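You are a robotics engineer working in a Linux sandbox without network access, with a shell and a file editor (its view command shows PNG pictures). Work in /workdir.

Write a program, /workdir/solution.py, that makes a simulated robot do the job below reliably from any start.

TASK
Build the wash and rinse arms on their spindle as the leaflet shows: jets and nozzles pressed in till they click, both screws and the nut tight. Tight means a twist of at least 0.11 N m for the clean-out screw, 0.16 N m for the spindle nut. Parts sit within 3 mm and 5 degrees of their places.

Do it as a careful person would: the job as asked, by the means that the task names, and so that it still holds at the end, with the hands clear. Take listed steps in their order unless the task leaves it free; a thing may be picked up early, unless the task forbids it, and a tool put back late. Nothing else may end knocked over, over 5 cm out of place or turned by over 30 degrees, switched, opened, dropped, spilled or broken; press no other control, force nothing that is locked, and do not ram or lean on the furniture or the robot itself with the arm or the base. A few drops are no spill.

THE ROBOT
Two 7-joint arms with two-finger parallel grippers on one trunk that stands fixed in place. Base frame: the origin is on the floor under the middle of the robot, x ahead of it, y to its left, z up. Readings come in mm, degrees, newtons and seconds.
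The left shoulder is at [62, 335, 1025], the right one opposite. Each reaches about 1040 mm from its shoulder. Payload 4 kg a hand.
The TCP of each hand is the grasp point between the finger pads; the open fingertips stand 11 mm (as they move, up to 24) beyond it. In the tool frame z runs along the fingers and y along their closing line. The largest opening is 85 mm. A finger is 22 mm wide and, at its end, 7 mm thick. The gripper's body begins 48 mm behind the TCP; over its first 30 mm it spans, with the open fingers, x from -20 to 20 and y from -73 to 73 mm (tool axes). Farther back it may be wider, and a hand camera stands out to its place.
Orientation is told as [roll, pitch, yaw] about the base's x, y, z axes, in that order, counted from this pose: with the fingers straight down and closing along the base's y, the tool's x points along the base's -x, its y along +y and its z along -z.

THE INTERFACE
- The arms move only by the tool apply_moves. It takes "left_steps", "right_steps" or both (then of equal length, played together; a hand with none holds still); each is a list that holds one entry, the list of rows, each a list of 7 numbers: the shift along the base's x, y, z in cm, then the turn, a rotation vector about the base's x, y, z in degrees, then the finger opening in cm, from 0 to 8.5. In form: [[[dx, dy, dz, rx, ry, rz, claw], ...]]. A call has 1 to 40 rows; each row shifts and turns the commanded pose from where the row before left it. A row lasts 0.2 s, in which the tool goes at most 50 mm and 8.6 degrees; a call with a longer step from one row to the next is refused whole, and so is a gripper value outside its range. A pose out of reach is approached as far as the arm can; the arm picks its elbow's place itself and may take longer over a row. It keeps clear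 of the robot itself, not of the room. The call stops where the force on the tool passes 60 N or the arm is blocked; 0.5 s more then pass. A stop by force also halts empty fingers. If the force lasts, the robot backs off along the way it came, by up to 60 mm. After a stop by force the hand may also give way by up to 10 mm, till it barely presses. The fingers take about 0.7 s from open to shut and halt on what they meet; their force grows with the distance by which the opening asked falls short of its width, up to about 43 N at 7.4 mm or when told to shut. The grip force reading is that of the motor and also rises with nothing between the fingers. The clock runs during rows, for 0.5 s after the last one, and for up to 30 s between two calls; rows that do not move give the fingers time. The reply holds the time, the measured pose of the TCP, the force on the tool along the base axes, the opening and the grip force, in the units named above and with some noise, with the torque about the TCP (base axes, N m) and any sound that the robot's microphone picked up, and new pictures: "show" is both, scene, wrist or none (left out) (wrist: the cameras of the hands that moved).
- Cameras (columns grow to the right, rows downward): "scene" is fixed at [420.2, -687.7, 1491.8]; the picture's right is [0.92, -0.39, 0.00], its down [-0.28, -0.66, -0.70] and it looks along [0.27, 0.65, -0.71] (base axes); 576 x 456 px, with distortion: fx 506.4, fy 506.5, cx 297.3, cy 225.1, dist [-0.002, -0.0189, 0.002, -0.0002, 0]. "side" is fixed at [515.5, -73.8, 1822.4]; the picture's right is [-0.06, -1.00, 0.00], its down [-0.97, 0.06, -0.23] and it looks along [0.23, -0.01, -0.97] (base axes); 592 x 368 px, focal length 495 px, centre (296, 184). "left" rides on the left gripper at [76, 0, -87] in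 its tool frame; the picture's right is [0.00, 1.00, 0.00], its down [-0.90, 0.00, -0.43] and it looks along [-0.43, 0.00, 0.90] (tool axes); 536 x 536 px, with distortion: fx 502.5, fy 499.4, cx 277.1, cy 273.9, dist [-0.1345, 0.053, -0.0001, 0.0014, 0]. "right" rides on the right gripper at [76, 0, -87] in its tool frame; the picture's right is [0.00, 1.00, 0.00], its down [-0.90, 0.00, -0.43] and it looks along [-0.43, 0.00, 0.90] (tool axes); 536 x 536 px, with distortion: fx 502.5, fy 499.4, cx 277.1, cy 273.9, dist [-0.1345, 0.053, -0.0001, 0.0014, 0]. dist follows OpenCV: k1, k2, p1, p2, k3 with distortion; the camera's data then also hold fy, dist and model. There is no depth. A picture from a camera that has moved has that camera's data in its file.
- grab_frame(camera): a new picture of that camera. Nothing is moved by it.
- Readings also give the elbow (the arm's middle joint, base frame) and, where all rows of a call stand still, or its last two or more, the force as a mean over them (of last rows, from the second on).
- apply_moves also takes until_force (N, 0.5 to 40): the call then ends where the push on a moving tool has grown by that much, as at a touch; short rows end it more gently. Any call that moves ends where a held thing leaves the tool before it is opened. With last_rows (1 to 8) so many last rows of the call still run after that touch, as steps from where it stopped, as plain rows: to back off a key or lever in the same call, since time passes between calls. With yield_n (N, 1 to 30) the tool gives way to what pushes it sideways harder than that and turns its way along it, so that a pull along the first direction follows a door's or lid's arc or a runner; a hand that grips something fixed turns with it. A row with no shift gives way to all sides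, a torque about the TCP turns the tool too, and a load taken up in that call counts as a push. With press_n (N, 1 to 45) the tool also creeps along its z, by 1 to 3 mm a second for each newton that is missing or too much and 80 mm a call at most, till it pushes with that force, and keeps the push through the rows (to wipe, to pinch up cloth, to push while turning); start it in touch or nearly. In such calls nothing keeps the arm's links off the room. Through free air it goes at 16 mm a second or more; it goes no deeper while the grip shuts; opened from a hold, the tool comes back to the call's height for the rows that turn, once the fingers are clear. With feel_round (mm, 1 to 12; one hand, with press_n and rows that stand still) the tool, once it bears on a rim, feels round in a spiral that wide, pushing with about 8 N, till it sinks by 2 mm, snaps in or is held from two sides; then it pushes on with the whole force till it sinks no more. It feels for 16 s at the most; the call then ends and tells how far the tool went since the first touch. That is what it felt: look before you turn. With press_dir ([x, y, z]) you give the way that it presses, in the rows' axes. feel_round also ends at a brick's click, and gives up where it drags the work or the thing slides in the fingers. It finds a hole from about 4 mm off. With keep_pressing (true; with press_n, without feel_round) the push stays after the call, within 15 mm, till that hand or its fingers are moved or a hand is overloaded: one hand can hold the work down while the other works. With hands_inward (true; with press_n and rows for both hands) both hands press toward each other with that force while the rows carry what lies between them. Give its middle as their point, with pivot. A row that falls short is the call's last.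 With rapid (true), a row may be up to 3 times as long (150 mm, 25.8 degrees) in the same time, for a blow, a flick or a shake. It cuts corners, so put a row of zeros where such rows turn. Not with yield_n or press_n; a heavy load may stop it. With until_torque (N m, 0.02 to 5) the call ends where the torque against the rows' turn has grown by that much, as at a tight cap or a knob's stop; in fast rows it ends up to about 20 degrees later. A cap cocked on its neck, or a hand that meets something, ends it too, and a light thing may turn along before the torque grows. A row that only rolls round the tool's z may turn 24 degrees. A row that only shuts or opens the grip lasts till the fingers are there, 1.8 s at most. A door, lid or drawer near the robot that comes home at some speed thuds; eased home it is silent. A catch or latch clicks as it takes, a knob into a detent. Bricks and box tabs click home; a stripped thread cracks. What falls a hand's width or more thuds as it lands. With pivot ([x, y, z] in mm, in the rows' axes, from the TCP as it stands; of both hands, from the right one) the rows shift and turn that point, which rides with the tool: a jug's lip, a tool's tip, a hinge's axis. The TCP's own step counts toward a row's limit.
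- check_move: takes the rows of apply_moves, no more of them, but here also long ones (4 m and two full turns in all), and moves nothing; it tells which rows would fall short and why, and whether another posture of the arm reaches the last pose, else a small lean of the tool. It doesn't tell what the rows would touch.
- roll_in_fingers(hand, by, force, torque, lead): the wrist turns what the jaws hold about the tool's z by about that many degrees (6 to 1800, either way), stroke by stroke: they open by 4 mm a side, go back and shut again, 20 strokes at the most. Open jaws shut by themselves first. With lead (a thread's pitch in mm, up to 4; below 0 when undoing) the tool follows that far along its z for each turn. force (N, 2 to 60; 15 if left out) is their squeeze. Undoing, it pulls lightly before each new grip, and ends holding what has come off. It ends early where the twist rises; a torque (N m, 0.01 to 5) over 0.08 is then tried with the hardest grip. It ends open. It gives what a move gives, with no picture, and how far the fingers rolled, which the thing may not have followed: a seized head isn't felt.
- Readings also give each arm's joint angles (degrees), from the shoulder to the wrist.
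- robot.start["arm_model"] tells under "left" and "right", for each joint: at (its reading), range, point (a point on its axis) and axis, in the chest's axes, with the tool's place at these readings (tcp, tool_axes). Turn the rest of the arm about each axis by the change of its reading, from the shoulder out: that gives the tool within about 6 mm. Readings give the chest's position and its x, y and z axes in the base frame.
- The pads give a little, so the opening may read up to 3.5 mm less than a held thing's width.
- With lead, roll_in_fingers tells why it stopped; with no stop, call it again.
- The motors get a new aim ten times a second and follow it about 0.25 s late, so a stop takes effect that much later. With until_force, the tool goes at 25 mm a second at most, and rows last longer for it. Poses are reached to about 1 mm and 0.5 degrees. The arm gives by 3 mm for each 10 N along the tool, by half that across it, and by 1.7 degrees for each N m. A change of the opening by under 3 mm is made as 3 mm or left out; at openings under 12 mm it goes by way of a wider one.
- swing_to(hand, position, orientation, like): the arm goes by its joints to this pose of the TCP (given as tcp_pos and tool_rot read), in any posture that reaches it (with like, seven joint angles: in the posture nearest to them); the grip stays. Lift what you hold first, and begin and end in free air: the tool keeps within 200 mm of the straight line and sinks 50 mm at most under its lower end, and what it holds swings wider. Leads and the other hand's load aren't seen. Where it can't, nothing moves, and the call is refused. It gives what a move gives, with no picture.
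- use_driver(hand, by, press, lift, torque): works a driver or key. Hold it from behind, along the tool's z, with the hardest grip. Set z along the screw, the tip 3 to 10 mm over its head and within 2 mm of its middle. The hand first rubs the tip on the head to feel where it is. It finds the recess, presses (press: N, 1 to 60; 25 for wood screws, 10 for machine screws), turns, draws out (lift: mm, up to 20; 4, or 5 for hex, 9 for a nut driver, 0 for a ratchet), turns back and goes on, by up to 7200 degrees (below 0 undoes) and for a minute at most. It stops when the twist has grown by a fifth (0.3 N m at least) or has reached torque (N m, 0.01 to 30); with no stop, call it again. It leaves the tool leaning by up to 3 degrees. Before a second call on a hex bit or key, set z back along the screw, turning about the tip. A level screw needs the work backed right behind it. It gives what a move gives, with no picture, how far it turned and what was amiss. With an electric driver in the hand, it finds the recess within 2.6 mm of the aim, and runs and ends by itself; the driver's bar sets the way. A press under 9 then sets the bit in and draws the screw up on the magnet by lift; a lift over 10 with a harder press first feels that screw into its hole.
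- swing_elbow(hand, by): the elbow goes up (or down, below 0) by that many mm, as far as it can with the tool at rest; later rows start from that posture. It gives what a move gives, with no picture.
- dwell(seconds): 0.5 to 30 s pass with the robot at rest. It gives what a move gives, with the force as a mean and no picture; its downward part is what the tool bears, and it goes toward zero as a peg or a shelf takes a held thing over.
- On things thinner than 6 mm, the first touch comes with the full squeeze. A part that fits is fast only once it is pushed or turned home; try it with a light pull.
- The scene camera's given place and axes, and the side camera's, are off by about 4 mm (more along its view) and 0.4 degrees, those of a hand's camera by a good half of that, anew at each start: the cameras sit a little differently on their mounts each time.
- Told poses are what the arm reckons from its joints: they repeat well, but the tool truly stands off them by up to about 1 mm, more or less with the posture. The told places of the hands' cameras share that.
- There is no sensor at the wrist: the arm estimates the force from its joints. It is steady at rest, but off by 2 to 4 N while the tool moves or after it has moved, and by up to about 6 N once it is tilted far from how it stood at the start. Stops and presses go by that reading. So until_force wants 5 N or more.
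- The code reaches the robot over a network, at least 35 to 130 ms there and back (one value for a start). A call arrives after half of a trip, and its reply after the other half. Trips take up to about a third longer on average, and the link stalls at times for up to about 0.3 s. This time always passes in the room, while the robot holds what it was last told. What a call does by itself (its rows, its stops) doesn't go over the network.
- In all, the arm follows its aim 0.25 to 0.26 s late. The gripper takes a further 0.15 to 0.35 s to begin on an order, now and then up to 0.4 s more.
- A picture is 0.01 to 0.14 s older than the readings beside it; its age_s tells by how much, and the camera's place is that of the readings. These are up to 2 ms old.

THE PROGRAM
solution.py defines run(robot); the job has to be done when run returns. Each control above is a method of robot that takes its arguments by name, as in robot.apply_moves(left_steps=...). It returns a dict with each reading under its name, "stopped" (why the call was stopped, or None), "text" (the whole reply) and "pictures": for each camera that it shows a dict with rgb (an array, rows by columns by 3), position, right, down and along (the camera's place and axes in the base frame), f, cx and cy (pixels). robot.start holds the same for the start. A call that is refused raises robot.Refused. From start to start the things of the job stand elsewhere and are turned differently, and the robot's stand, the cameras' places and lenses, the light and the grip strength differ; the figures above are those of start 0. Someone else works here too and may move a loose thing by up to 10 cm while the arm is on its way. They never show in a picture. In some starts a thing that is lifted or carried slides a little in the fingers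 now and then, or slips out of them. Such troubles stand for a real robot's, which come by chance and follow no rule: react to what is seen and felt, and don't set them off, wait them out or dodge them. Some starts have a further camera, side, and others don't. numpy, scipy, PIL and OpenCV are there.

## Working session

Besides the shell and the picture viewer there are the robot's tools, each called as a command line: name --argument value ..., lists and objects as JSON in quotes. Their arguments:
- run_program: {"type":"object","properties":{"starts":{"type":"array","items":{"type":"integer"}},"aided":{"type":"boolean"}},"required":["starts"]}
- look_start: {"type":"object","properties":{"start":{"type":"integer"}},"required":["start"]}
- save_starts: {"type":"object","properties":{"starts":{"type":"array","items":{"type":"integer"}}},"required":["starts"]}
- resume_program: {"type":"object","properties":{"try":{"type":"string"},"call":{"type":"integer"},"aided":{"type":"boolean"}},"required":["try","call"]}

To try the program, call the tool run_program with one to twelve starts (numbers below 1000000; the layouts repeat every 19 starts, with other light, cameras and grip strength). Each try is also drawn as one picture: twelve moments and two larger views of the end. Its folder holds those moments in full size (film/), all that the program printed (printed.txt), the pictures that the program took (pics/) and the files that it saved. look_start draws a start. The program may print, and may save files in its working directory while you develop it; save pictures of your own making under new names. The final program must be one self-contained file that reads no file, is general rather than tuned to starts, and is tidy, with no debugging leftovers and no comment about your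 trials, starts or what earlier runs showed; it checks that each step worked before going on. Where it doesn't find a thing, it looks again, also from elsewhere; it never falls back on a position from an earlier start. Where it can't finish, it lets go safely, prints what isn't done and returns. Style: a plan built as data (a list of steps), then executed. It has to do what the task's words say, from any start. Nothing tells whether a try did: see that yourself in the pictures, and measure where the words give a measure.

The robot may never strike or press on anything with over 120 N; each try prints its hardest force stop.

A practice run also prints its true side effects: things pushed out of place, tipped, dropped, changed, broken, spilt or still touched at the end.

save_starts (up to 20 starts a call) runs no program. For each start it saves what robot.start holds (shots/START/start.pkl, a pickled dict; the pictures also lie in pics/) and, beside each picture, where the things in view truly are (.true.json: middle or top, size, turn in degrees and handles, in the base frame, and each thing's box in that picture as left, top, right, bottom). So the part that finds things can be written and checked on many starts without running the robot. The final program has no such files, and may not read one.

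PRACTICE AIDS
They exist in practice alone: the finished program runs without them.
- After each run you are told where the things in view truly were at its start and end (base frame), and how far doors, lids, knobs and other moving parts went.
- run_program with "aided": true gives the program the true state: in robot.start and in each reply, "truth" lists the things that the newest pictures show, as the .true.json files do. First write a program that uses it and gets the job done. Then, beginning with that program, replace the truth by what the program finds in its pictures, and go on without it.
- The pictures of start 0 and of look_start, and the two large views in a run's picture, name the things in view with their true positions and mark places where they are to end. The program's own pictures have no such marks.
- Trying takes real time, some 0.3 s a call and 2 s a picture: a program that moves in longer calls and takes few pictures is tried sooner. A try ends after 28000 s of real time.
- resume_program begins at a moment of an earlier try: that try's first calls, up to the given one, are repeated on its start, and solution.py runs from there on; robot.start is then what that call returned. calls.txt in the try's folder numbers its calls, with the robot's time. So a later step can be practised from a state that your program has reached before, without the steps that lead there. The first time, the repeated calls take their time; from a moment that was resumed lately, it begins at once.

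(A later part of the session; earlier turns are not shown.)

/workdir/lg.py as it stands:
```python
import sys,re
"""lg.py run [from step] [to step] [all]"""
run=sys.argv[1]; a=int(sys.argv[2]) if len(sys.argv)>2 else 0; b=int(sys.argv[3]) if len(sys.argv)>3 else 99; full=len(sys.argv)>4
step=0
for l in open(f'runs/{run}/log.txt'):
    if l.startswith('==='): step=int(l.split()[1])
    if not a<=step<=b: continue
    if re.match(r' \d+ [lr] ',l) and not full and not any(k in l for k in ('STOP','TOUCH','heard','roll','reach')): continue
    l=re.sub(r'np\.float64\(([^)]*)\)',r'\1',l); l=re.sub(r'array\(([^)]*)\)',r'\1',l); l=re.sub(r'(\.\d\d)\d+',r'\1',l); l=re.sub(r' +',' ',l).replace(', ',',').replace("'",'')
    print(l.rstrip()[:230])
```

run_program --starts '[300,305,306,307,308,309,310,311]' --aided true

```text
start 300: the program ran to its end; ended at 466 s after 156 calls; force stops 0; side effects: none; picture: runs/042_start300/film.png
truly, at the start (base frame, mm): spindle stand middle [765.0, -54.0, 820.0], turned -99.0 degrees; thrust washer middle [621.0, 369.0, 752.0], turned -88.0 degrees; bearing bush middle [623.0, 311.0, 765.0], turned -88.0 degrees; wash arm middle [779.0, 262.0, 764.0], turned -88.0 degrees; arm spacer middle [625.0, 257.0, 759.0], turned -88.0 degrees; rinse arm middle [705.0, 260.0, 760.0], turned -88.0 degrees; top washer middle [627.0, 203.0, 752.0], turned -88.0 degrees; clean-out screw middle [790.0, -420.0, 765.0], turned -90.0 degrees; clean-out screw middle [725.0, -420.0, 765.0], turned -90.0 degrees; wash jet middle [790.0, -265.0, 759.0], turned -90.0 degrees; wash jet middle [790.0, -315.0, 759.0], turned -90.0 degrees; wash jet middle [790.0, -365.0, 759.0], turned -90.0 degrees; wash jet middle [725.0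, -265.0, 759.0], turned -90.0 degrees; wash jet middle [725.0, -315.0, 759.0], turned -90.0 degrees; wash jet middle [725.0, -365.0, 759.0], turned -90.0 degrees; rinse nozzle middle [660.0, -265.0, 758.0], turned -90.0 degrees
truly, at the end (base frame, mm): spindle stand middle [765.0, -54.0, 820.0], turned -99.0 degrees; thrust washer middle [764.0, -54.0, 790.0], turned -117.0 degrees; bearing bush middle [775.0, 290.0, 765.0], turned -135.0 degrees; wash arm middle [775.0, 290.0, 788.0], turned -73.0 degrees; arm spacer middle [625.0, 257.0, 759.0], turned -88.0 degrees; rinse arm middle [705.0, 260.0, 760.0], turned -88.0 degrees; top washer middle [627.0, 203.0, 752.0], turned -88.0 degrees; clean-out screw middle [790.0, -420.0, 765.0], turned -90.0 degrees; clean-out screw middle [725.0, -420.0, 765.0], turned -90.0 degrees; wash jet middle [790.0, -265.0, 759.0], turned -90.0 degrees; wash jet middle [790.0, -315.0, 759.0], turned -90.0 degrees; wash jet middle [790.0, -365.0, 759.0], turned -90.0 degrees; wash jet middle [725.0, -265.0, 759.0], turned -90.0 degrees; wash jet middle [725.0, -315.0, 759.0], turned -90.0 degrees; wash jet middle [725.0, -365.0, 759.0], turned -90.0 degrees; rinse nozzle middle [660.0, -265.0, 758.0], turned -90.0 degrees
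Stopped at 6, because the wash arm does not go down the spindle.
Stopped, because the wash arm does not go down the spindle. Not done:

start 305: the program ran to its end; ended at 1312 s after 681 calls; force stops 0; side effects: none; picture: runs/042_start305/film.png
truly, at the start (base frame, mm): spindle stand middle [752.0, -86.0, 820.0], turned -55.0 degrees; thrust washer middle [613.0, 324.0, 752.0], turned -81.0 degrees; bearing bush middle [622.0, 267.0, 765.0], turned -81.0 degrees; wash arm middle [783.0, 237.0, 764.0], turned -81.0 degrees; arm spacer middle [631.0, 213.0, 759.0], turned -81.0 degrees; rinse arm middle [710.0, 226.0, 760.0], turned -81.0 degrees; top washer middle [639.0, 160.0, 752.0], turned -81.0 degrees; clean-out screw middle [790.0, -420.0, 765.0], turned -90.0 degrees; clean-out screw middle [725.0, -420.0, 765.0], turned -90.0 degrees; wash jet middle [790.0, -265.0, 759.0], turned -90.0 degrees; wash jet middle [790.0, -315.0, 759.0], turned -90.0 degrees; wash jet middle [790.0, -365.0, 759.0], turned -90.0 degrees; wash jet middle [725.0, -265.0, 759.0], turned -90.0 degrees; wash jet middle [725.0, -315.0, 759.0], turned -90.0 degrees; wash jet middle [725.0, -365.0, 759.0], turned -90.0 degrees; rinse nozzle middle [660.0, -265.0, 758.0], turned -90.0 degrees
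truly, at the end (base frame, mm): spindle stand middle [752.0, -86.0, 820.0], turned -55.0 degrees; thrust washer middle [752.0, -85.0, 790.0], turned -115.0 degrees; bearing bush middle [752.0, -85.0, 812.0], turned -128.0 degrees; wash arm middle [753.0, -85.0, 811.0], turned -56.0 degrees; arm spacer middle [752.0, -85.0, 840.0], turned -116.0 degrees; rinse arm middle [753.0, -85.0, 863.0], turned 124.0 degrees; top washer middle [753.0, -85.0, 879.0], turned 171.0 degrees; clean-out screw middle [824.0, -189.0, 827.0], turned 33.0 degrees; clean-out screw middle [682.0, 19.0, 827.0], turned -148.0 degrees; wash jet middle [696.0, -2.0, 824.0], turned -143.0 degrees; wash jet middle [728.0, -48.0, 824.0], turned -142.0 degrees; wash jet middle [712.0, -25.0, 824.0], turned -143.0 degrees; wash jet middle [809.0, -168.0, 824.0], turned 35.0 degrees; wash jet middle [777.0, -121.0, 824.0], turned 35.0 degrees; wash jet middle [793.0, -144.0, 824.0], turned 35.0 degrees; rinse nozzle middle [689.0, 7.0, 874.0], turned 109.0 degrees
The arms are built.

start 306: the program ran to its end; ended at 756 s after 376 calls; force stops 0; side effects: wash arms jet on the floor; picture: runs/042_start306/film.png
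truly, at the start (base frame, mm): spindle stand middle [712.0, -83.0, 820.0], turned -56.0 degrees; thrust washer middle [653.0, 344.0, 752.0], turned -92.0 degrees; bearing bush middle [651.0, 286.0, 765.0], turned -92.0 degrees; wash arm middle [803.0, 226.0, 764.0], turned -92.0 degrees; arm spacer middle [649.0, 232.0, 759.0], turned -92.0 degrees; rinse arm middle [729.0, 229.0, 760.0], turned -92.0 degrees; top washer middle [647.0, 178.0, 752.0], turned -92.0 degrees; clean-out screw middle [790.0, -420.0, 765.0], turned -90.0 degrees; clean-out screw middle [725.0, -420.0, 765.0], turned -90.0 degrees; wash jet middle [790.0, -265.0, 759.0], turned -90.0 degrees; wash jet middle [790.0, -315.0, 759.0], turned -90.0 degrees; wash jet middle [790.0, -365.0, 759.0], turned -90.0 degrees; wash jet middle [725.0, -265.0, 759.0], turned -90.0 degrees; wash jet middle [725.0, -315.0, 759.0], turned -90.0 degrees; wash jet middle [725.0, -365.0, 759.0], turned -90.0 degrees; rinse nozzle middle [660.0, -265.0, 758.0], turned -90.0 degrees
truly, at the end (base frame, mm): spindle stand middle [712.0, -83.0, 820.0], turned -56.0 degrees; thrust washer middle [713.0, -83.0, 790.0], turned -100.0 degrees; bearing bush middle [712.0, -83.0, 812.0], turned -107.0 degrees; wash arm middle [712.0, -83.0, 811.0], turned 25.0 degrees; arm spacer middle [649.0, 232.0, 759.0], turned -92.0 degrees; rinse arm middle [729.0, 229.0, 760.0], turned -92.0 degrees; top washer middle [647.0, 178.0, 752.0], turned -92.0 degrees; clean-out screw middle [826.0, -29.0, 827.0], turned 112.0 degrees; clean-out screw middle [598.0, -137.0, 827.0], turned -67.0 degrees; wash jet middle [790.0, -265.0, 759.0], turned -90.0 degrees; wash jet middle [173.0, -579.0, 8.0], turned 119.0 degrees;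 wash jet middle [790.0, -365.0, 759.0], turned -90.0 degrees; wash jet middle [803.0, -40.0, 824.0], turned 114.0 degrees; wash jet middle [752.0, -64.0, 824.0], turned 114.0 degrees; wash jet middle [777.0, -52.0, 824.0], turned 114.0 degrees; rinse nozzle middle [660.0, -265.0, 758.0], turned -90.0 degrees
Stopped at 15, because the wash jet is not to be found.
Stopped, because the wash jet is not to be found. Not done:

start 307: the program ran to its end; ended at 1622 s after 821 calls; force stops 0; side effects: none; picture: runs/042_start307/film.png
truly, at the start (base frame, mm): spindle stand middle [729.0, -85.0, 820.0], turned -83.0 degrees; thrust washer middle [658.0, 345.0, 752.0], turned -90.0 degrees; bearing bush middle [657.0, 287.0, 765.0], turned -90.0 degrees; wash arm middle [811.0, 232.0, 764.0], turned -90.0 degrees; arm spacer middle [657.0, 233.0, 759.0], turned -90.0 degrees; rinse arm middle [737.0, 233.0, 760.0], turned -90.0 degrees; top washer middle [657.0, 179.0, 752.0], turned -90.0 degrees; clean-out screw middle [790.0, -420.0, 765.0], turned -90.0 degrees; clean-out screw middle [725.0, -420.0, 765.0], turned -90.0 degrees; wash jet middle [790.0, -265.0, 759.0], turned -90.0 degrees; wash jet middle [790.0, -315.0, 759.0], turned -90.0 degrees; wash jet middle [790.0, -365.0, 759.0], turned -90.0 degrees; wash jet middle [725.0, -265.0, 759.0], turned -90.0 degrees; wash jet middle [725.0, -315.0, 759.0], turned -90.0 degrees; wash jet middle [725.0, -365.0, 759.0], turned -90.0 degrees; rinse nozzle middle [660.0, -265.0, 758.0], turned -90.0 degrees
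truly, at the end (base frame, mm): spindle stand middle [729.0, -85.0, 820.0], turned -84.0 degrees; thrust washer middle [729.0, -85.0, 790.0], turned -122.0 degrees; bearing bush middle [729.0, -85.0, 812.0], turned -122.0 degrees; wash arm middle [729.0, -85.0, 811.0], turned 97.0 degrees; arm spacer middle [729.0, -85.0, 840.0], turned -120.0 degrees; rinse arm middle [729.0, -85.0, 863.0], turned -83.0 degrees; top washer middle [729.0, -85.0, 879.0], turned -49.0 degrees; clean-out screw middle [713.0, 40.0, 827.0], turned -166.0 degrees; clean-out screw middle [745.0, -210.0, 827.0], turned 4.0 degrees; wash jet middle [742.0, -184.0, 824.0], turned 12.0 degrees; wash jet middle [738.0, -156.0, 824.0], turned 11.0 degrees; wash jet middle [735.0, -129.0, 824.0], turned 11.0 degrees; wash jet middle [716.0, 14.0, 824.0], turned -172.0 degrees; wash jet middle [724.0, -41.0, 824.0], turned -173.0 degrees; wash jet middle [720.0, -14.0, 824.0], turned -168.0 degrees; rinse nozzle middle [743.0, -196.0, 874.0], turned -99.0 degrees
The arms are built.

start 308: the program ran to its end; ended at 1366 s after 713 calls; force stops 0; side effects: none; picture: runs/042_start308/film.png
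truly, at the start (base frame, mm): spindle stand middle [709.0, -49.0, 820.0], turned -106.0 degrees; thrust washer middle [635.0, 357.0, 752.0], turned -79.0 degrees; bearing bush middle [646.0, 300.0, 765.0], turned -79.0 degrees; wash arm middle [807.0, 276.0, 764.0], turned -79.0 degrees; arm spacer middle [656.0, 247.0, 759.0], turned -79.0 degrees; rinse arm middle [735.0, 262.0, 760.0], turned -79.0 degrees; top washer middle [666.0, 194.0, 752.0], turned -79.0 degrees; clean-out screw middle [790.0, -420.0, 765.0], turned -90.0 degrees; clean-out screw middle [725.0, -420.0, 765.0], turned -90.0 degrees; wash jet middle [790.0, -265.0, 759.0], turned -90.0 degrees; wash jet middle [790.0, -315.0, 759.0], turned -90.0 degrees; wash jet middle [790.0, -365.0, 759.0], turned -90.0 degrees; wash jet middle [725.0, -265.0, 759.0], turned -90.0 degrees; wash jet middle [725.0, -315.0, 759.0], turned -90.0 degrees; wash jet middle [725.0, -365.0, 759.0], turned -90.0 degrees; rinse nozzle middle [660.0, -265.0, 758.0], turned -90.0 degrees
truly, at the end (base frame, mm): spindle stand middle [709.0, -49.0, 820.0], turned -106.0 degrees; thrust washer middle [709.0, -48.0, 790.0], turned -110.0 degrees; bearing bush middle [709.0, -48.0, 812.0], turned -114.0 degrees; wash arm middle [709.0, -49.0, 811.0], turned 74.0 degrees; arm spacer middle [709.0, -48.0, 840.0], turned -120.0 degrees; rinse arm middle [709.0, -49.0, 863.0], turned 75.0 degrees; top washer middle [709.0, -49.0, 879.0], turned 119.0 degrees; clean-out screw middle [745.0, 72.0, 827.0], turned 162.0 degrees; clean-out screw middle [674.0, -170.0, 827.0], turned -19.0 degrees; wash jet middle [681.0, -145.0, 824.0], turned -10.0 degrees; wash jet middle [697.0, -91.0, 824.0], turned -13.0 degrees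; wash jet middle [689.0, -118.0, 824.0], turned -12.0 degrees; wash jet middle [737.0, 47.0, 824.0], turned 163.0 degrees; wash jet middle [730.0, 20.0, 824.0], turned 163.0 degrees; rinse nozzle middle [694.0, -105.0, 874.0], turned -113.0 degrees; rinse nozzle middle [679.0, -157.0, 874.0], turned -118.0 degrees
The arms are built.

start 309: the program ran to its end; ended at 1488 s after 758 calls; force stops 0; side effects: none; picture: runs/042_start309/film.png
truly, at the start (base frame, mm): spindle stand middle [727.0, -63.0, 820.0], turned -77.0 degrees; thrust washer middle [676.0, 336.0, 752.0], turned -96.0 degrees; bearing bush middle [670.0, 279.0, 765.0], turned -96.0 degrees; wash arm middle [818.0, 209.0, 764.0], turned -96.0 degrees; arm spacer middle [665.0, 225.0, 759.0], turned -96.0 degrees; rinse arm middle [745.0, 217.0, 760.0], turned -96.0 degrees; top washer middle [659.0, 171.0, 752.0], turned -96.0 degrees; clean-out screw middle [790.0, -420.0, 765.0], turned -90.0 degrees; clean-out screw middle [725.0, -420.0, 765.0], turned -90.0 degrees; wash jet middle [790.0, -265.0, 759.0], turned -90.0 degrees; wash jet middle [790.0, -315.0, 759.0], turned -90.0 degrees; wash jet middle [790.0, -365.0, 759.0], turned -90.0 degrees; wash jet middle [725.0, -265.0, 759.0], turned -90.0 degrees; wash jet middle [725.0, -315.0, 759.0], turned -90.0 degrees; wash jet middle [725.0, -365.0, 759.0], turned -90.0 degrees; rinse nozzle middle [660.0, -265.0, 758.0], turned -90.0 degrees
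truly, at the end (base frame, mm): spindle stand middle [728.0, -63.0, 820.0], turned -77.0 degrees; thrust washer middle [728.0, -63.0, 790.0], turned -91.0 degrees; bearing bush middle [728.0, -63.0, 812.0], turned -75.0 degrees; wash arm middle [728.0, -63.0, 811.0], turned -78.0 degrees; arm spacer middle [728.0, -63.0, 840.0], turned -139.0 degrees; rinse arm middle [728.0, -63.0, 863.0], turned 102.0 degrees; top washer middle [728.0, -63.0, 879.0], turned 131.0 degrees; clean-out screw middle [755.0, -186.0, 827.0], turned 10.0 degrees; clean-out screw middle [702.0, 60.0, 827.0], turned -170.0 degrees; wash jet middle [707.0, 35.0, 824.0], turned -170.0 degrees; wash jet middle [719.0, -20.0, 824.0], turned -171.0 degrees; wash jet middle [713.0, 8.0, 824.0], turned -171.0 degrees; wash jet middle [750.0, -160.0, 824.0], turned 11.0 degrees; wash jet middle [738.0, -106.0, 824.0], turned 10.0 degrees; wash jet middle [744.0, -133.0, 824.0], turned 11.0 degrees; rinse nozzle middle [740.0, -120.0, 874.0], turned -141.0 degrees
The arms are built.

start 310: the program ran to its end; ended at 1359 s after 690 calls; force stops 0; side effects: none; picture: runs/042_start310/film.png
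truly, at the start (base frame, mm): spindle stand middle [707.0, -62.0, 820.0], turned -64.0 degrees; thrust washer middle [651.0, 373.0, 752.0], turned -83.0 degrees; bearing bush middle [658.0, 315.0, 765.0], turned -83.0 degrees; wash arm middle [818.0, 281.0, 764.0], turned -83.0 degrees; arm spacer middle [665.0, 262.0, 759.0], turned -83.0 degrees; rinse arm middle [744.0, 271.0, 760.0], turned -83.0 degrees; top washer middle [671.0, 208.0, 752.0], turned -83.0 degrees; clean-out screw middle [790.0, -420.0, 765.0], turned -90.0 degrees; clean-out screw middle [725.0, -420.0, 765.0], turned -90.0 degrees; wash jet middle [790.0, -265.0, 759.0], turned -90.0 degrees; wash jet middle [790.0, -315.0, 759.0], turned -90.0 degrees; wash jet middle [790.0, -365.0, 759.0], turned -90.0 degrees; wash jet middle [725.0, -265.0, 759.0], turned -90.0 degrees; wash jet middle [725.0, -315.0, 759.0], turned -90.0 degrees; wash jet middle [725.0, -365.0, 759.0], turned -90.0 degrees; rinse nozzle middle [660.0, -265.0, 758.0], turned -90.0 degrees
truly, at the end (base frame, mm): spindle stand middle [707.0, -62.0, 820.0], turned -64.0 degrees; thrust washer middle [707.0, -61.0, 790.0], turned -84.0 degrees; bearing bush middle [707.0, -61.0, 812.0], turned -74.0 degrees; wash arm middle [707.0, -61.0, 811.0], turned -65.0 degrees; arm spacer middle [707.0, -61.0, 840.0], turned -121.0 degrees; rinse arm middle [708.0, -61.0, 863.0], turned 116.0 degrees; top washer middle [707.0, -61.0, 879.0], turned 156.0 degrees; clean-out screw middle [761.0, -175.0, 827.0], turned 24.0 degrees; clean-out screw middle [654.0, 53.0, 827.0], turned -156.0 degrees; wash jet middle [677.0, 4.0, 824.0], turned -157.0 degrees; wash jet middle [689.0, -21.0, 824.0], turned -157.0 degrees; wash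 jet middle [665.0, 30.0, 824.0], turned -157.0 degrees; wash jet middle [750.0, -151.0, 824.0], turned 24.0 degrees; wash jet middle [726.0, -101.0, 824.0], turned 24.0 degrees; wash jet middle [738.0, -126.0, 824.0], turned 24.0 degrees; rinse nozzle middle [660.0, 40.0, 875.0], turned 101.0 degrees
The arms are built.

start 311: the program ran to its end; ended at 1296 s after 688 calls; force stops 0; side effects: none; picture: runs/042_start311/film.png
truly, at the start (base frame, mm): spindle stand middle [724.0, -69.0, 820.0], turned -81.0 degrees; thrust washer middle [651.0, 385.0, 752.0], turned -102.0 degrees; bearing bush middle [639.0, 329.0, 765.0], turned -102.0 degrees; wash arm middle [778.0, 243.0, 764.0], turned -102.0 degrees; arm spacer middle [627.0, 276.0, 759.0], turned -102.0 degrees; rinse arm middle [705.0, 259.0, 760.0], turned -102.0 degrees; top washer middle [615.0, 223.0, 752.0], turned -102.0 degrees; clean-out screw middle [790.0, -420.0, 765.0], turned -90.0 degrees; clean-out screw middle [725.0, -420.0, 765.0], turned -90.0 degrees; wash jet middle [790.0, -265.0, 759.0], turned -90.0 degrees; wash jet middle [790.0, -315.0, 759.0], turned -90.0 degrees; wash jet middle [790.0, -365.0, 759.0], turned -90.0 degrees; wash jet middle [725.0, -265.0, 759.0], turned -90.0 degrees; wash jet middle [725.0, -315.0, 759.0], turned -90.0 degrees; wash jet middle [725.0, -365.0, 759.0], turned -90.0 degrees; rinse nozzle middle [660.0, -265.0, 758.0], turned -90.0 degrees
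truly, at the end (base frame, mm): spindle stand middle [724.0, -69.0, 820.0], turned -81.0 degrees; thrust washer middle [724.0, -69.0, 790.0], turned -139.0 degrees; bearing bush middle [724.0, -70.0, 812.0], turned -133.0 degrees; wash arm middle [725.0, -69.0, 811.0], turned -82.0 degrees; arm spacer middle [724.0, -70.0, 840.0], turned -130.0 degrees; rinse arm middle [725.0, -69.0, 863.0], turned -81.0 degrees; top washer middle [725.0, -69.0, 879.0], turned 120.0 degrees; clean-out screw middle [707.0, 55.0, 827.0], turned -173.0 degrees; clean-out screw middle [743.0, -194.0, 827.0], turned 7.0 degrees; wash jet middle [739.0, -168.0, 824.0], turned 13.0 degrees; wash jet middle [731.0, -113.0, 824.0], turned 13.0 degrees; wash jet middle [735.0, -141.0, 824.0], turned 13.0 degrees; wash jet middle [715.0, 2.0, 824.0], turned -171.0 degrees; wash jet middle [719.0, -26.0, 824.0], turned -171.0 degrees; wash jet middle [711.0, 30.0, 824.0], turned -172.0 degrees; rinse nozzle middle [709.0, 41.0, 875.0], turned 83.0 degrees
The arms are built.
```

```bash
cd /workdir; python lg.py 042_start300 6 6 all | head -90
```

```text
=== 6 slide the wash arm down the spindle call 50 t=81.7
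 51 l 8 [589.6,244.8,1050.1] [0.0,35.2,179.9] F[1.1,-0.4,1.0] Tz0.2 w85.1 t84.3/78
find wash arm [([777.9,262.8],-88,0.43)]
 53 l 13 [776.4,266.6,821.4] [0.3,35.0,117.2] F[0.4,1.0,-0.4] Tz0.04 w54.3 t90.1/83
near [779.6 262.89 781. ] -87.8 0.47 1.0
 TRUE wash arm [779.0,262.0,764.0] -88.0 0 [748.0,781.0]
 55 l 1 [777.2,267.3,809.4] [0.3,35.0,117.2] F[-0.1,0.9,0.5] Tz0.14 w54.3 t91.3/85
 56 l 5 {until_force: 9} [777.7,267.6,792.4] [0.2,35.0,117.2] F[-0.2,0.4,0.7] Tz-0.02 w54.3 t92.9/86
 57 l 1 [777.3,267.5,792.1] [0.2,34.9,117.2] F[-0.8,1.0,1.6] Tz-0.03 w43.6 t94.9/89
 58 l 6 [777.3,267.6,837.8] [0.1,34.9,116.7] F[-0.4,0.3,-3.6] Tz0.1 w43.6 t96.7/91
slid [-0. 0.2 -0.9] -0.0
held wash arm shift [0.12 0.91 0. ] 0.54 [780.4 263.4 826.4]
 TRUE wash arm [779.0,263.0,810.0] -88.0 0 [793.0,826.0]
 60 l 13 [760.7,-53.7,960.0] [-0.2,35.6,150.7] F[-0.1,1.0,-2.1] Tz0.06 w43.6 t100.2/95
slid [-0.4 0.5 -4.3] 0.19
held wash arm shift [-1.61 -0.32 -4.32] 0.56 [764.2 -55. 944.3]
 TRUE wash arm [764.0,-55.0,929.0] -54.0 1 [912.0,947.0]
spindle [764.3 -53.1 786. ] 80.8 0.31 [764.62 -53.85 900. ] 0.55
 62 l 2 [761.0,-51.0,948.6] [0.1,34.5,151.5] F[0.6,1.0,-1.6] Tz0.1 w43.6 t101.5/97
 63 l 1 [760.7,-52.9,952.8] [-0.3,34.9,150.7] F[1.2,1.2,-2.9] Tz0.07 w43.6 t102.3/98
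 64 l 1 [760.9,-52.8,953.0] [-0.3,35.0,150.7] F[1.2,1.1,-2.6] Tz0.08 w43.6 t103.1/99
 65 l 14 {until_force: 8} [761.2,-53.2,884.5] [-0.3,35.0,150.7] F[1.4,-0.4,-2.2] Tz0.12 w43.6 t106.6/102
 66 l 1 [761.1,-53.0,884.3] [-0.3,35.0,150.7] F[1.3,-0.3,-2.2] Tz0.12 w43.6 t107.4/103
 67 l 16 {until_force: 5} [761.1,-52.8,870.0] [-0.3,34.9,150.7] F[1.2,0.3,-4.8] Tz0.08 w43.6 t112.0/108
ease [0. 0. 0.] True -7.7 [ 1.2 0.3 -4.8]
 68 l 6 {until_force: 8} [761.2,-52.7,865.5] [-0.3,35.0,150.7] F[1.0,0.2,-3.1] Tz0.12 w43.6 t113.2/110 TOUCH
 69 l 5 {until_force: 8} [761.3,-52.7,865.5] [-0.3,35.0,150.7] F[1.2,0.4,-2.6] Tz0.05 w43.6 t114.5/112 TOUCH
lowered 21.8
 70 l 3 {press_n: 6,press_dir: [0,0,-1],feel_round: 3} [760.1,-52.5,865.5] [-0.1,35.8,150.8] F[3.1,0.3,-0.5] Tz0.07 w43.6 t120.0/122 the left tool went since the first touch: [-1.2,0.4,-0.1] STOP or is held from two sides; the com
 71 l 5 {until_force: 8} [760.2,-52.7,865.5] [-0.2,35.9,150.7] F[1.6,0.4,-1.5] Tz0.04 w43.6 t121.3/124 TOUCH
lowered 21.9
 72 l 3 {press_n: 6,press_dir: [0,0,-1],feel_round: 3} [760.2,-52.6,865.5] [-0.3,35.5,150.3] F[2.5,-1.1,-1.2] Tz0.06 w43.6 t130.7/142 the left tool went since the first touch: [0.0,0.0,0.0] STOP or is held from two sides; the comm
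 73 l 5 {until_force: 8} [760.3,-52.6,865.4] [-0.3,35.5,150.3] F[1.2,-0.2,-1.3] Tz0.03 w43.6 t132.0/144 TOUCH
lowered 21.7
 74 l 3 {press_n: 6,press_dir: [0,0,-1],feel_round: 3} [760.9,-52.7,865.2] [-0.6,35.4,149.0] F[-2.0,1.5,1.8] Tz0.03 w43.6 t149.2/176 the left tool went since the first touch: [0.7,-0.1,0.0]
 75 l 7 [761.1,-52.8,966.2] [-0.5,35.4,149.0] F[0.3,-0.2,-3.7] Tz0.18 w43.6 t152.2/180
TROUBLE the wash arm does not go down the spindle
 76 l 1 [761.5,-53.3,960.9] [-0.4,35.3,150.8] F[0.2,-0.5,-3.3] Tz0.3 w43.6 t153.1/181
slid [0.9 0.3 4.1] 0.18
held wash arm shift [ 1.74 -0.16 4.08] 0.55 [766.4 -55.4 949.3]
 TRUE wash arm [766.0,-55.0,934.0] -52.0 1 [915.0,953.0]
spindle [764.9 -54.6 786. ] 80.3 0.33 [764.77 -54.35 900. ] 0.55
 78 l 3 [760.3,-52.1,949.4] [-0.1,35.1,151.4] F[1.8,-0.8,-2.9] Tz0.19 w43.6 t154.7/184
 79 l 14 {until_force: 8} [760.2,-52.1,880.6] [0.0,35.1,151.4] F[1.7,0.0,-4.0] Tz0.06 w43.6 t158.1/188
 80 l 1 [760.2,-52.1,880.6] [0.0,35.1,151.4] F[2.1,-0.1,-3.9] Tz0.06 w43.6 t159.0/190
 81 l 16 {until_force: 5} [760.2,-52.6,865.6] [-0.1,35.0,151.4] F[-0.6,1.2,-2.9] Tz0.13 w43.6 t162.8/195
ease [0. 0. 0.] True -8.0 [-0.6 1.2 -2.9]
 82 l 6 {until_force: 8} [760.1,-52.4,865.5] [-0.1,35.0,151.4] F[-0.3,0.3,-1.8] Tz0.17 w43.6 t164.1/197 TOUCH
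lowered 25.9
 83 l 3 {press_n: 6,press_dir: [0,0,-1],feel_round: 3} [761.0,-52.6,865.4] [0.1,34.4,151.2] F[-1.1,0.9,-0.2] Tz0.26 w43.6 t170.5/209 the left tool went since the first touch: [0.8,-0.3,0.0] STOP or is held from two sides; the comm
 84 l 6 {until_force: 8} [761.4,-52.9,865.3] [0.1,34.4,151.2] F[-1.9,0.2,-1.2] Tz0.25 w43.1 t171.8/211 TOUCH
lowered 25.6
 85 l 3 {press_n: 6,press_dir: [0,0,-1],feel_round: 3} [760.5,-51.7,864.9] [0.4,35.8,151.6] F[-5.3,3.9,3.2] Tz0.07 w42.5 t189.1/248 the left tool went since the first touch: [-1.3,1.4,-0.3]
 86 l 6 {until_force: 8} [760.8,-52.0,864.6] [0.3,36.1,150.6] F[-0.3,1.0,-0.3] Tz0.15 w42.5 t190.4/250 TOUCH
lowered 25.1
 87 l 3 {press_n: 6,press_dir: [0,0,-1],feel_round: 3} [759.4,-51.0,864.8] [0.7,36.9,148.4] F[9.1,-1.0,-2.1] Tz0.19 w42.5 t207.5/286 the left tool went since the first touch: [-1.3,1.1,-0.1]
 88 l 8 [755.9,-51.4,969.4] [1.1,36.2,148.8] F[0.5,0.6,-4.7] Tz-0.01 w42.5 t210.5/292
TROUBLE the wash arm does not go down the spindle
 89 l 1 [760.1,-52.5,958.4] [-0.2,35.1,150.7] F[-0.4,0.8,-3.3] Tz0.28 w42.5 t211.3/293
slid [-0.3 0. -1.2] -0.02
held wash arm shift [ 1.68 -0.74 0. ] 0.57 [766.1 -56.1 946.8]
 TRUE wash arm [766.0,-56.0,931.0] -44.0 0 [914.0,947.0]
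spindle [764.8 -54.7 786. ] 80.7 0.34 [764.93 -54.75 900. ] 0.52
 91 l 2 [759.8,-52.6,954.0] [0.0,35.3,150.7] F[-1.0,-0.4,4.4] Tz0.27 w42.5 t212.6/295
 92 l 1 [759.5,-52.1,954.0] [0.1,35.7,151.3] F[0.9,-2.0,8.4] Tz0.29 w42.5 t213.5/297
 93 l 1 [759.2,-52.0,954.0] [0.1,35.8,151.3] F[0.5,-1.6,10.3] Tz0.29 w42.5 t214.3/298
 94 l 1 [759.4,-51.8,954.0] [0.3,35.9,151.3] F[-0.4,-1.7,12.9] Tz0.29 w42.5 t215.2/300
 95 l 15 {until_force: 8} [757.2,-50.7,922.6] [0.1,34.7,151.2] F[2.1,-2.5,-0.7] Tz0.11 w42.5 t216.5/302 TOUCH
 96 l 9 {until_force: 8} [757.7,-50.7,878.9] [0.1,34.8,151.2] F[2.6,-3.6,-2.5] Tz0.11 w42.5 t218.9/306
 97 l 1 [757.7,-50.6,878.8] [0.1,34.9,151.2] F[2.1,-3.2,-0.7] Tz0.11 w42.5 t219.8/308
 98 l 16 {until_force: 5} [757.9,-50.5,864.6] [0.1,34.9,151.2] F[1.4,-3.0,0.7] Tz0.25 w42.5 t223.6/314
ease [0. 0. 0.] True -9.0 [ 1.4 -3. 0.7]
 99 l 6 {until_force: 8} [758.2,-50.6,864.4] [0.2,35.0,151.2] F[1.1,-3.2,-0.1] Tz0.21 w42.5 t224.9/316 TOUCH
lowered 24.8
 100 l 3 {press_n: 6,press_dir: [0,0,-1],feel_round: 3} [757.8,-52.6,864.3] [-1.0,34.6,153.0] F[1.6,2.6,4.0] Tz0.15 w42.5 t241.9/352 the left tool went since the first touch: [-0.2,-1.9,-0.1]
 101 l 6 {until_force: 8} [758.2,-52.4,864.2] [-0.9,34.7,153.1] F[0.1,0.0,-0.3] Tz0.14 w42.5 t243.2/354 TOUCH
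lowered 24.5
 102 l 3 {press_n: 6,press_dir: [0,0,-1],feel_round: 3} [758.2,-51.5,864.0] [-0.5,35.3,153.7] F[2.2,-0.6,-0.5] Tz0.14 w42.5 t254.8/380 the left tool went since the first touch: [-0.1,0.8,-0.2] STOP or is held from two sides; the c
 103 l 6 {until_force: 8} [758.4,-51.6,863.9] [-0.5,35.5,153.7] F[2.4,-0.1,-1.5] Tz0.07 w42.5 t256.2/382 TOUCH
lowered 24.3
 104 l 3 {press_n: 6,press_dir: [0,0,-1],feel_round: 3} [758.8,-52.8,863.9] [-1.2,34.9,152.3] F[-1.0,2.3,2.1] Tz0.27 w42.5 t273.4/420 the left tool went since the first touch: [0.5,-1.5,-0.1]
 105 l 8 [756.5,-55.6,965.3] [-1.0,34.5,153.2] F[-0.3,-0.4,-5.4] Tz0.08 w42.5 t275.7/425
TROUBLE the wash arm does not go down the spindle
 106 l 1 [758.9,-51.5,957.5] [0.1,35.2,151.0] F[-0.7,-0.1,-4.7] Tz0.18 w42.5 t277.4/427
slid [-0.2 -0.1 -0.5] 0.01
held wash arm shift [-0.35 0.87 0. ] 0.53 [765. -54.3 945.9]
 TRUE wash arm [765.0,-54.0,930.0] -44.0 1 [912.0,948.0]
spindle [765.2 -54.9 786. ] 80.9 0.31 [764.93 -54.41 900. ] 0.58
 108 l 2 [758.5,-51.8,948.6] [-0.2,35.2,150.8] F[0.3,2.8,-3.9] Tz0.12 w42.5 t279.5/430
 109 l 14 {until_force: 8} [758.6,-51.8,880.8] [-0.3,35.2,150.8] F[0.3,2.3,-3.2] Tz0.27 w42.5 t282.9/437
```

```bash
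cd /workdir && for f in runs/042*/log.txt; do awk -v f=$f '/^===/{step=$2} /TROUBLE|^ease/{print substr(f,10,8), step, $0}' $f; done | cut -c1-150; python lg.py 042_start306 15 15 all | head -60
```

```text
start300 6 ease [0. 0. 0.] True -7.7 [ 1.2  0.3 -4.8]
start300 6 TROUBLE the wash arm does not go down the spindle
start300 6 ease [0. 0. 0.] True -8.0 [-0.6  1.2 -2.9]
start300 6 TROUBLE the wash arm does not go down the spindle
start300 6 ease [0. 0. 0.] True -9.0 [ 1.4 -3.   0.7]
start300 6 TROUBLE the wash arm does not go down the spindle
start300 6 ease [0. 0. 0.] True -8.9 [ 0.8  3.4 -3.4]
start300 6 TROUBLE the wash arm does not go down the spindle
start300 6 ease [0. 0. 0.] True -9.8 [ 4.5 -2.6 -0.2]
start300 6 TROUBLE the wash arm does not go down the spindle
start300 6 ease [0. 0. 0.] True -6.9 [ 1.4 -2.  -2.2]
start300 6 TROUBLE the wash arm does not go down the spindle
start305 6 ease [0. 0. 0.] True -9.2 [-0.6 -2.2 -0.8]
start306 6 ease [0. 0. 0.] True -10.3 [-1.4  1.2 -2.4]
start306 15 TROUBLE the wash jet has tipped in the fingers
start306 15 TROUBLE the wash jet does not sit in the fingers
start306 15 TROUBLE the wash jet has slipped out of the fingers
start306 15 TROUBLE the wash jet is not to be found
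start306 15 TROUBLE the wash jet is not to be found
start306 15 TROUBLE the wash jet is not to be found
start307 6 ease [0. 0. 0.] True -7.4 [ 1.4  0.9 -2.1]
start307 10 TROUBLE the clean-out screw has slipped out of the fingers
start308 6 ease [0. 0. 0.] True -8.4 [-0.2 -1.1 -2.2]
start309 6 ease [0. 0. 0.] True -10.0 [ 0.9  0.5 -3.7]
start309 25 TROUBLE the rinse nozzle has slipped out of the fingers
start310 6 ease [0. 0. 0.] True -8.7 [-1.3  1.5 -2.4]
start311 6 ease [0. 0. 0.] True -8.6 [-1.  -0.8 -0.7]
=== 15 press a wash jet into the wash arm till it clicks call 211 t=487.4
 212 r 3 [610.8,-89.0,937.8] [0.1,10.3,-158.9] F[-1.1,0.4,-1.7] Tz0.0 w0.0 t488.6/579
 213 r 21 {until_force: 9} [610.8,-87.7,835.4] [0.1,10.4,-158.9] F[0.0,-1.0,-0.3] Tz0.04 w0.0 t493.3/582
 214 r 35 {until_force: 14} [759.4,-171.0,835.5] [0.0,10.1,-158.9] F[-2.3,0.0,1.3] Tz0.0 w0.0 t503.0/607
 215 r 8 [755.3,-172.4,944.4] [-0.1,10.1,-158.9] F[-0.6,0.5,-0.3] Tz-0.05 w0.0 t505.2/609
 216 r 6 [654.2,-105.2,1035.4] [0.2,35.1,-158.8] F[0.3,-0.3,0.0] Tz0.13 w85.1 t507.4/611
plate [713.7 -83.7 786. ] -56.2 0.55
arm wash arm 136.1 0.38 expected 136.2
 TRUE wash arm [713.0,-83.0,811.0] -44.0 0 [795.0,828.0]
 TRUE spindle stand [712.0,-83.0,820.0] -56.0 0 [740.0,900.0]
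 218 r 5 [673.7,8.5,937.8] [0.2,9.9,-158.7] F[-2.0,0.0,2.0] Tz-0.1 w0.0 t510.0/613
 219 r 21 {until_force: 9} [673.4,8.2,835.1] [0.2,9.9,-158.7] F[0.6,0.6,-0.3] Tz0.03 w0.0 t514.8/616
 220 r 24 {until_force: 14} [612.3,-97.6,836.0] [0.1,9.9,-158.7] F[-0.5,0.8,-0.4] Tz-0.03 w0.0 t521.4/633
 221 r 8 [611.2,-92.9,944.3] [0.2,9.9,-158.7] F[-0.1,-0.6,0.6] Tz-0.03 w0.0 t524.4/635
 222 r 3 [654.5,-106.8,1034.7] [0.0,35.0,-158.8] F[0.4,3.0,-2.4] Tz-0.18 w85.1 t525.5/636
plate [713.5 -83.3 786. ] -56.2 0.57
arm wash arm 203.8 0.42 expected 201.2
 TRUE wash arm [712.0,-84.0,811.0] 24.0 0 [795.0,828.0]
 TRUE spindle stand [712.0,-83.0,820.0] -56.0 0 [740.0,900.0]
 224 r 7 [600.0,-344.7,1029.7] [-0.2,35.1,179.8] F[0.3,-0.5,-2.7] Tz0.09 w85.1 t528.1/639
find wash jet [([791.2,-314.7],0,0.54),([791.4,-364.8],0,0.53),([790.9,-264.7],0,0.52)]
 226 r 10 [789.8,-314.2,824.3] [-0.3,25.0,179.9] F[-0.3,-0.4,-0.8] Tz-0.02 w25.9 t530.9/641
near [ 790.08 -315.26 769. ] 0.0 0.53 1.0
 TRUE wash jet [790.0,-315.0,759.0] -90.0 0 [748.0,769.0]
 228 r 2 [788.1,-315.5,800.1] [-0.3,25.0,179.9] F[-1.4,-0.4,-0.9] Tz0.03 w25.9 t531.9/642
 229 r 4 {until_force: 9} [788.1,-315.6,786.0] [-0.2,25.0,179.9] F[-1.1,-0.2,-0.1] Tz0.08 w25.9 t533.4/643
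 230 r 1 [788.2,-315.6,786.2] [-0.2,25.0,179.9] F[-1.1,-0.2,0.2] Tz0.08 w16.0 t534.6/644
 231 r 6 [787.3,-315.4,831.9] [0.2,24.8,-179.9] F[-0.3,-0.6,-1.6] Tz0.05 w16.0 t536.3/646
slid [0.2 0. 1.1] 0.01
held wash jet shift [-0.24 -0.16 0. ] 0.51 [ 789. -315.6 814.9]
 TRUE wash jet [789.0,-316.0,805.0] -90.0 0 [794.0,815.0]
 233 r 9 [641.7,-112.3,891.2] [-0.2,24.9,-158.8] F[0.4,0.4,-0.9] Tz0.04 w16.0 t538.8/649
slid [0.5 0.2 2.6] -0.0
held wash jet shift [-1.35 0.1 0. ] 0.51 [ 642. -112.2 874.2]
 TRUE wash jet [643.0,-112.0,865.0] -44.0 3 [854.0,876.0]
hole [712.5 -83.6 828. ] 204.2 0.42 [ 672.29 -101.51 823. ] [-0. 0.1 0. ] 0.45
 TRUE wash arm [712.0,-84.0,811.0] 24.0 0 [795.0,828.0]
 235 r 2 [671.8,-101.2,883.5] [0.2,25.1,-158.6] F[1.0,-0.9,-0.6] Tz0.1 w16.0 t540.0/651
 236 r 4 [671.6,-102.5,863.8] [0.2,25.0,-158.7] F[-1.4,-0.3,-0.8] Tz0.1 w16.0 t541.3/652
 237 r 1 [671.9,-101.4,863.5] [0.3,25.1,-158.7] F[-0.7,-0.7,0.4] Tz0.15 w16.0 t542.1/653
miss [ 0.05 0.13 23.5 ]
 238 r 9 [671.9,-101.4,856.4] [0.5,25.4,-158.6] F[-5.0,-2.7,12.3] Tz0.17 w16.0 t544.4/657
entered 7.3 [ 0.2 0.1 16.4] [-5. -2.7 12.3]
 TRUE wash jet [673.0,-101.0,830.0] -44.0 4 [819.0,841.0]
 TRUE wash arm [712.0,-83.0,812.0] 23.0 3 [789.0,835.0]
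 240 r 1 [671.5,-101.4,856.1] [0.4,26.1,-158.5] F[-1.6,-1.0,14.7] Tz0.15 w16.0 t545.3/659
 241 r 1 [669.1,-102.7,854.7] [0.4,26.4,-158.6] F[-3.3,-1.8,18.9] Tz0.26 w16.0 t546.0/660
 242 r 1 [667.3,-102.7,849.6] [0.4,25.7,-158.5] F[-6.1,-3.4,19.7] Tz0.19 w16.0 t546.8/661
 243 r 1 [667.4,-102.8,849.6] [0.4,25.8,-158.4] F[-9.1,-4.2,24.1] Tz0.21 w16.0 t547.5/663
 244 r 1 [668.9,-102.7,846.0] [0.4,25.8,-158.6] F[-9.3,-4.5,25.7] Tz0.15 w16.0 t548.2/664
 245 r 1 [669.3,-102.4,845.5] [0.2,26.1,-158.5] F[-8.5,-4.5,30.5] Tz0.17 w16.0 t549.0/666
pressed False [-8.5 -4.5 30.5] [-1.4 -0.3 -5.5]
 246 r 4 [670.8,-101.8,847.3] [0.2,24.8,-158.7] F[-2.8,0.3,-0.2] Tz-0.03 w16.0 t550.4/671
 TRUE wash jet [672.0,-102.0,826.0] -41.0 16 [813.0,839.0]
 TRUE wash arm [713.0,-83.0,812.0] 25.0 0 [794.0,829.0]
slid [0.6 0.2 2.8] 0.02
held wash jet shift [-3.8 -0.05 0. ] 0.34 [ 667.6 -103.2 830.3]
 TRUE wash jet [672.0,-102.0,826.0] -41.0 15 [813.0,839.0]
 249 r 5 [671.9,-101.0,886.7] [0.2,25.1,-158.7] F[1.5,-1.9,0.9] Tz0.1 w16.0 t552.1/675
 250 r 14 [793.9,-314.6,825.6] [-0.2,25.1,179.8] F[0.0,1.5,-0.1] Tz-0.1 w16.0 t555.4/679
```

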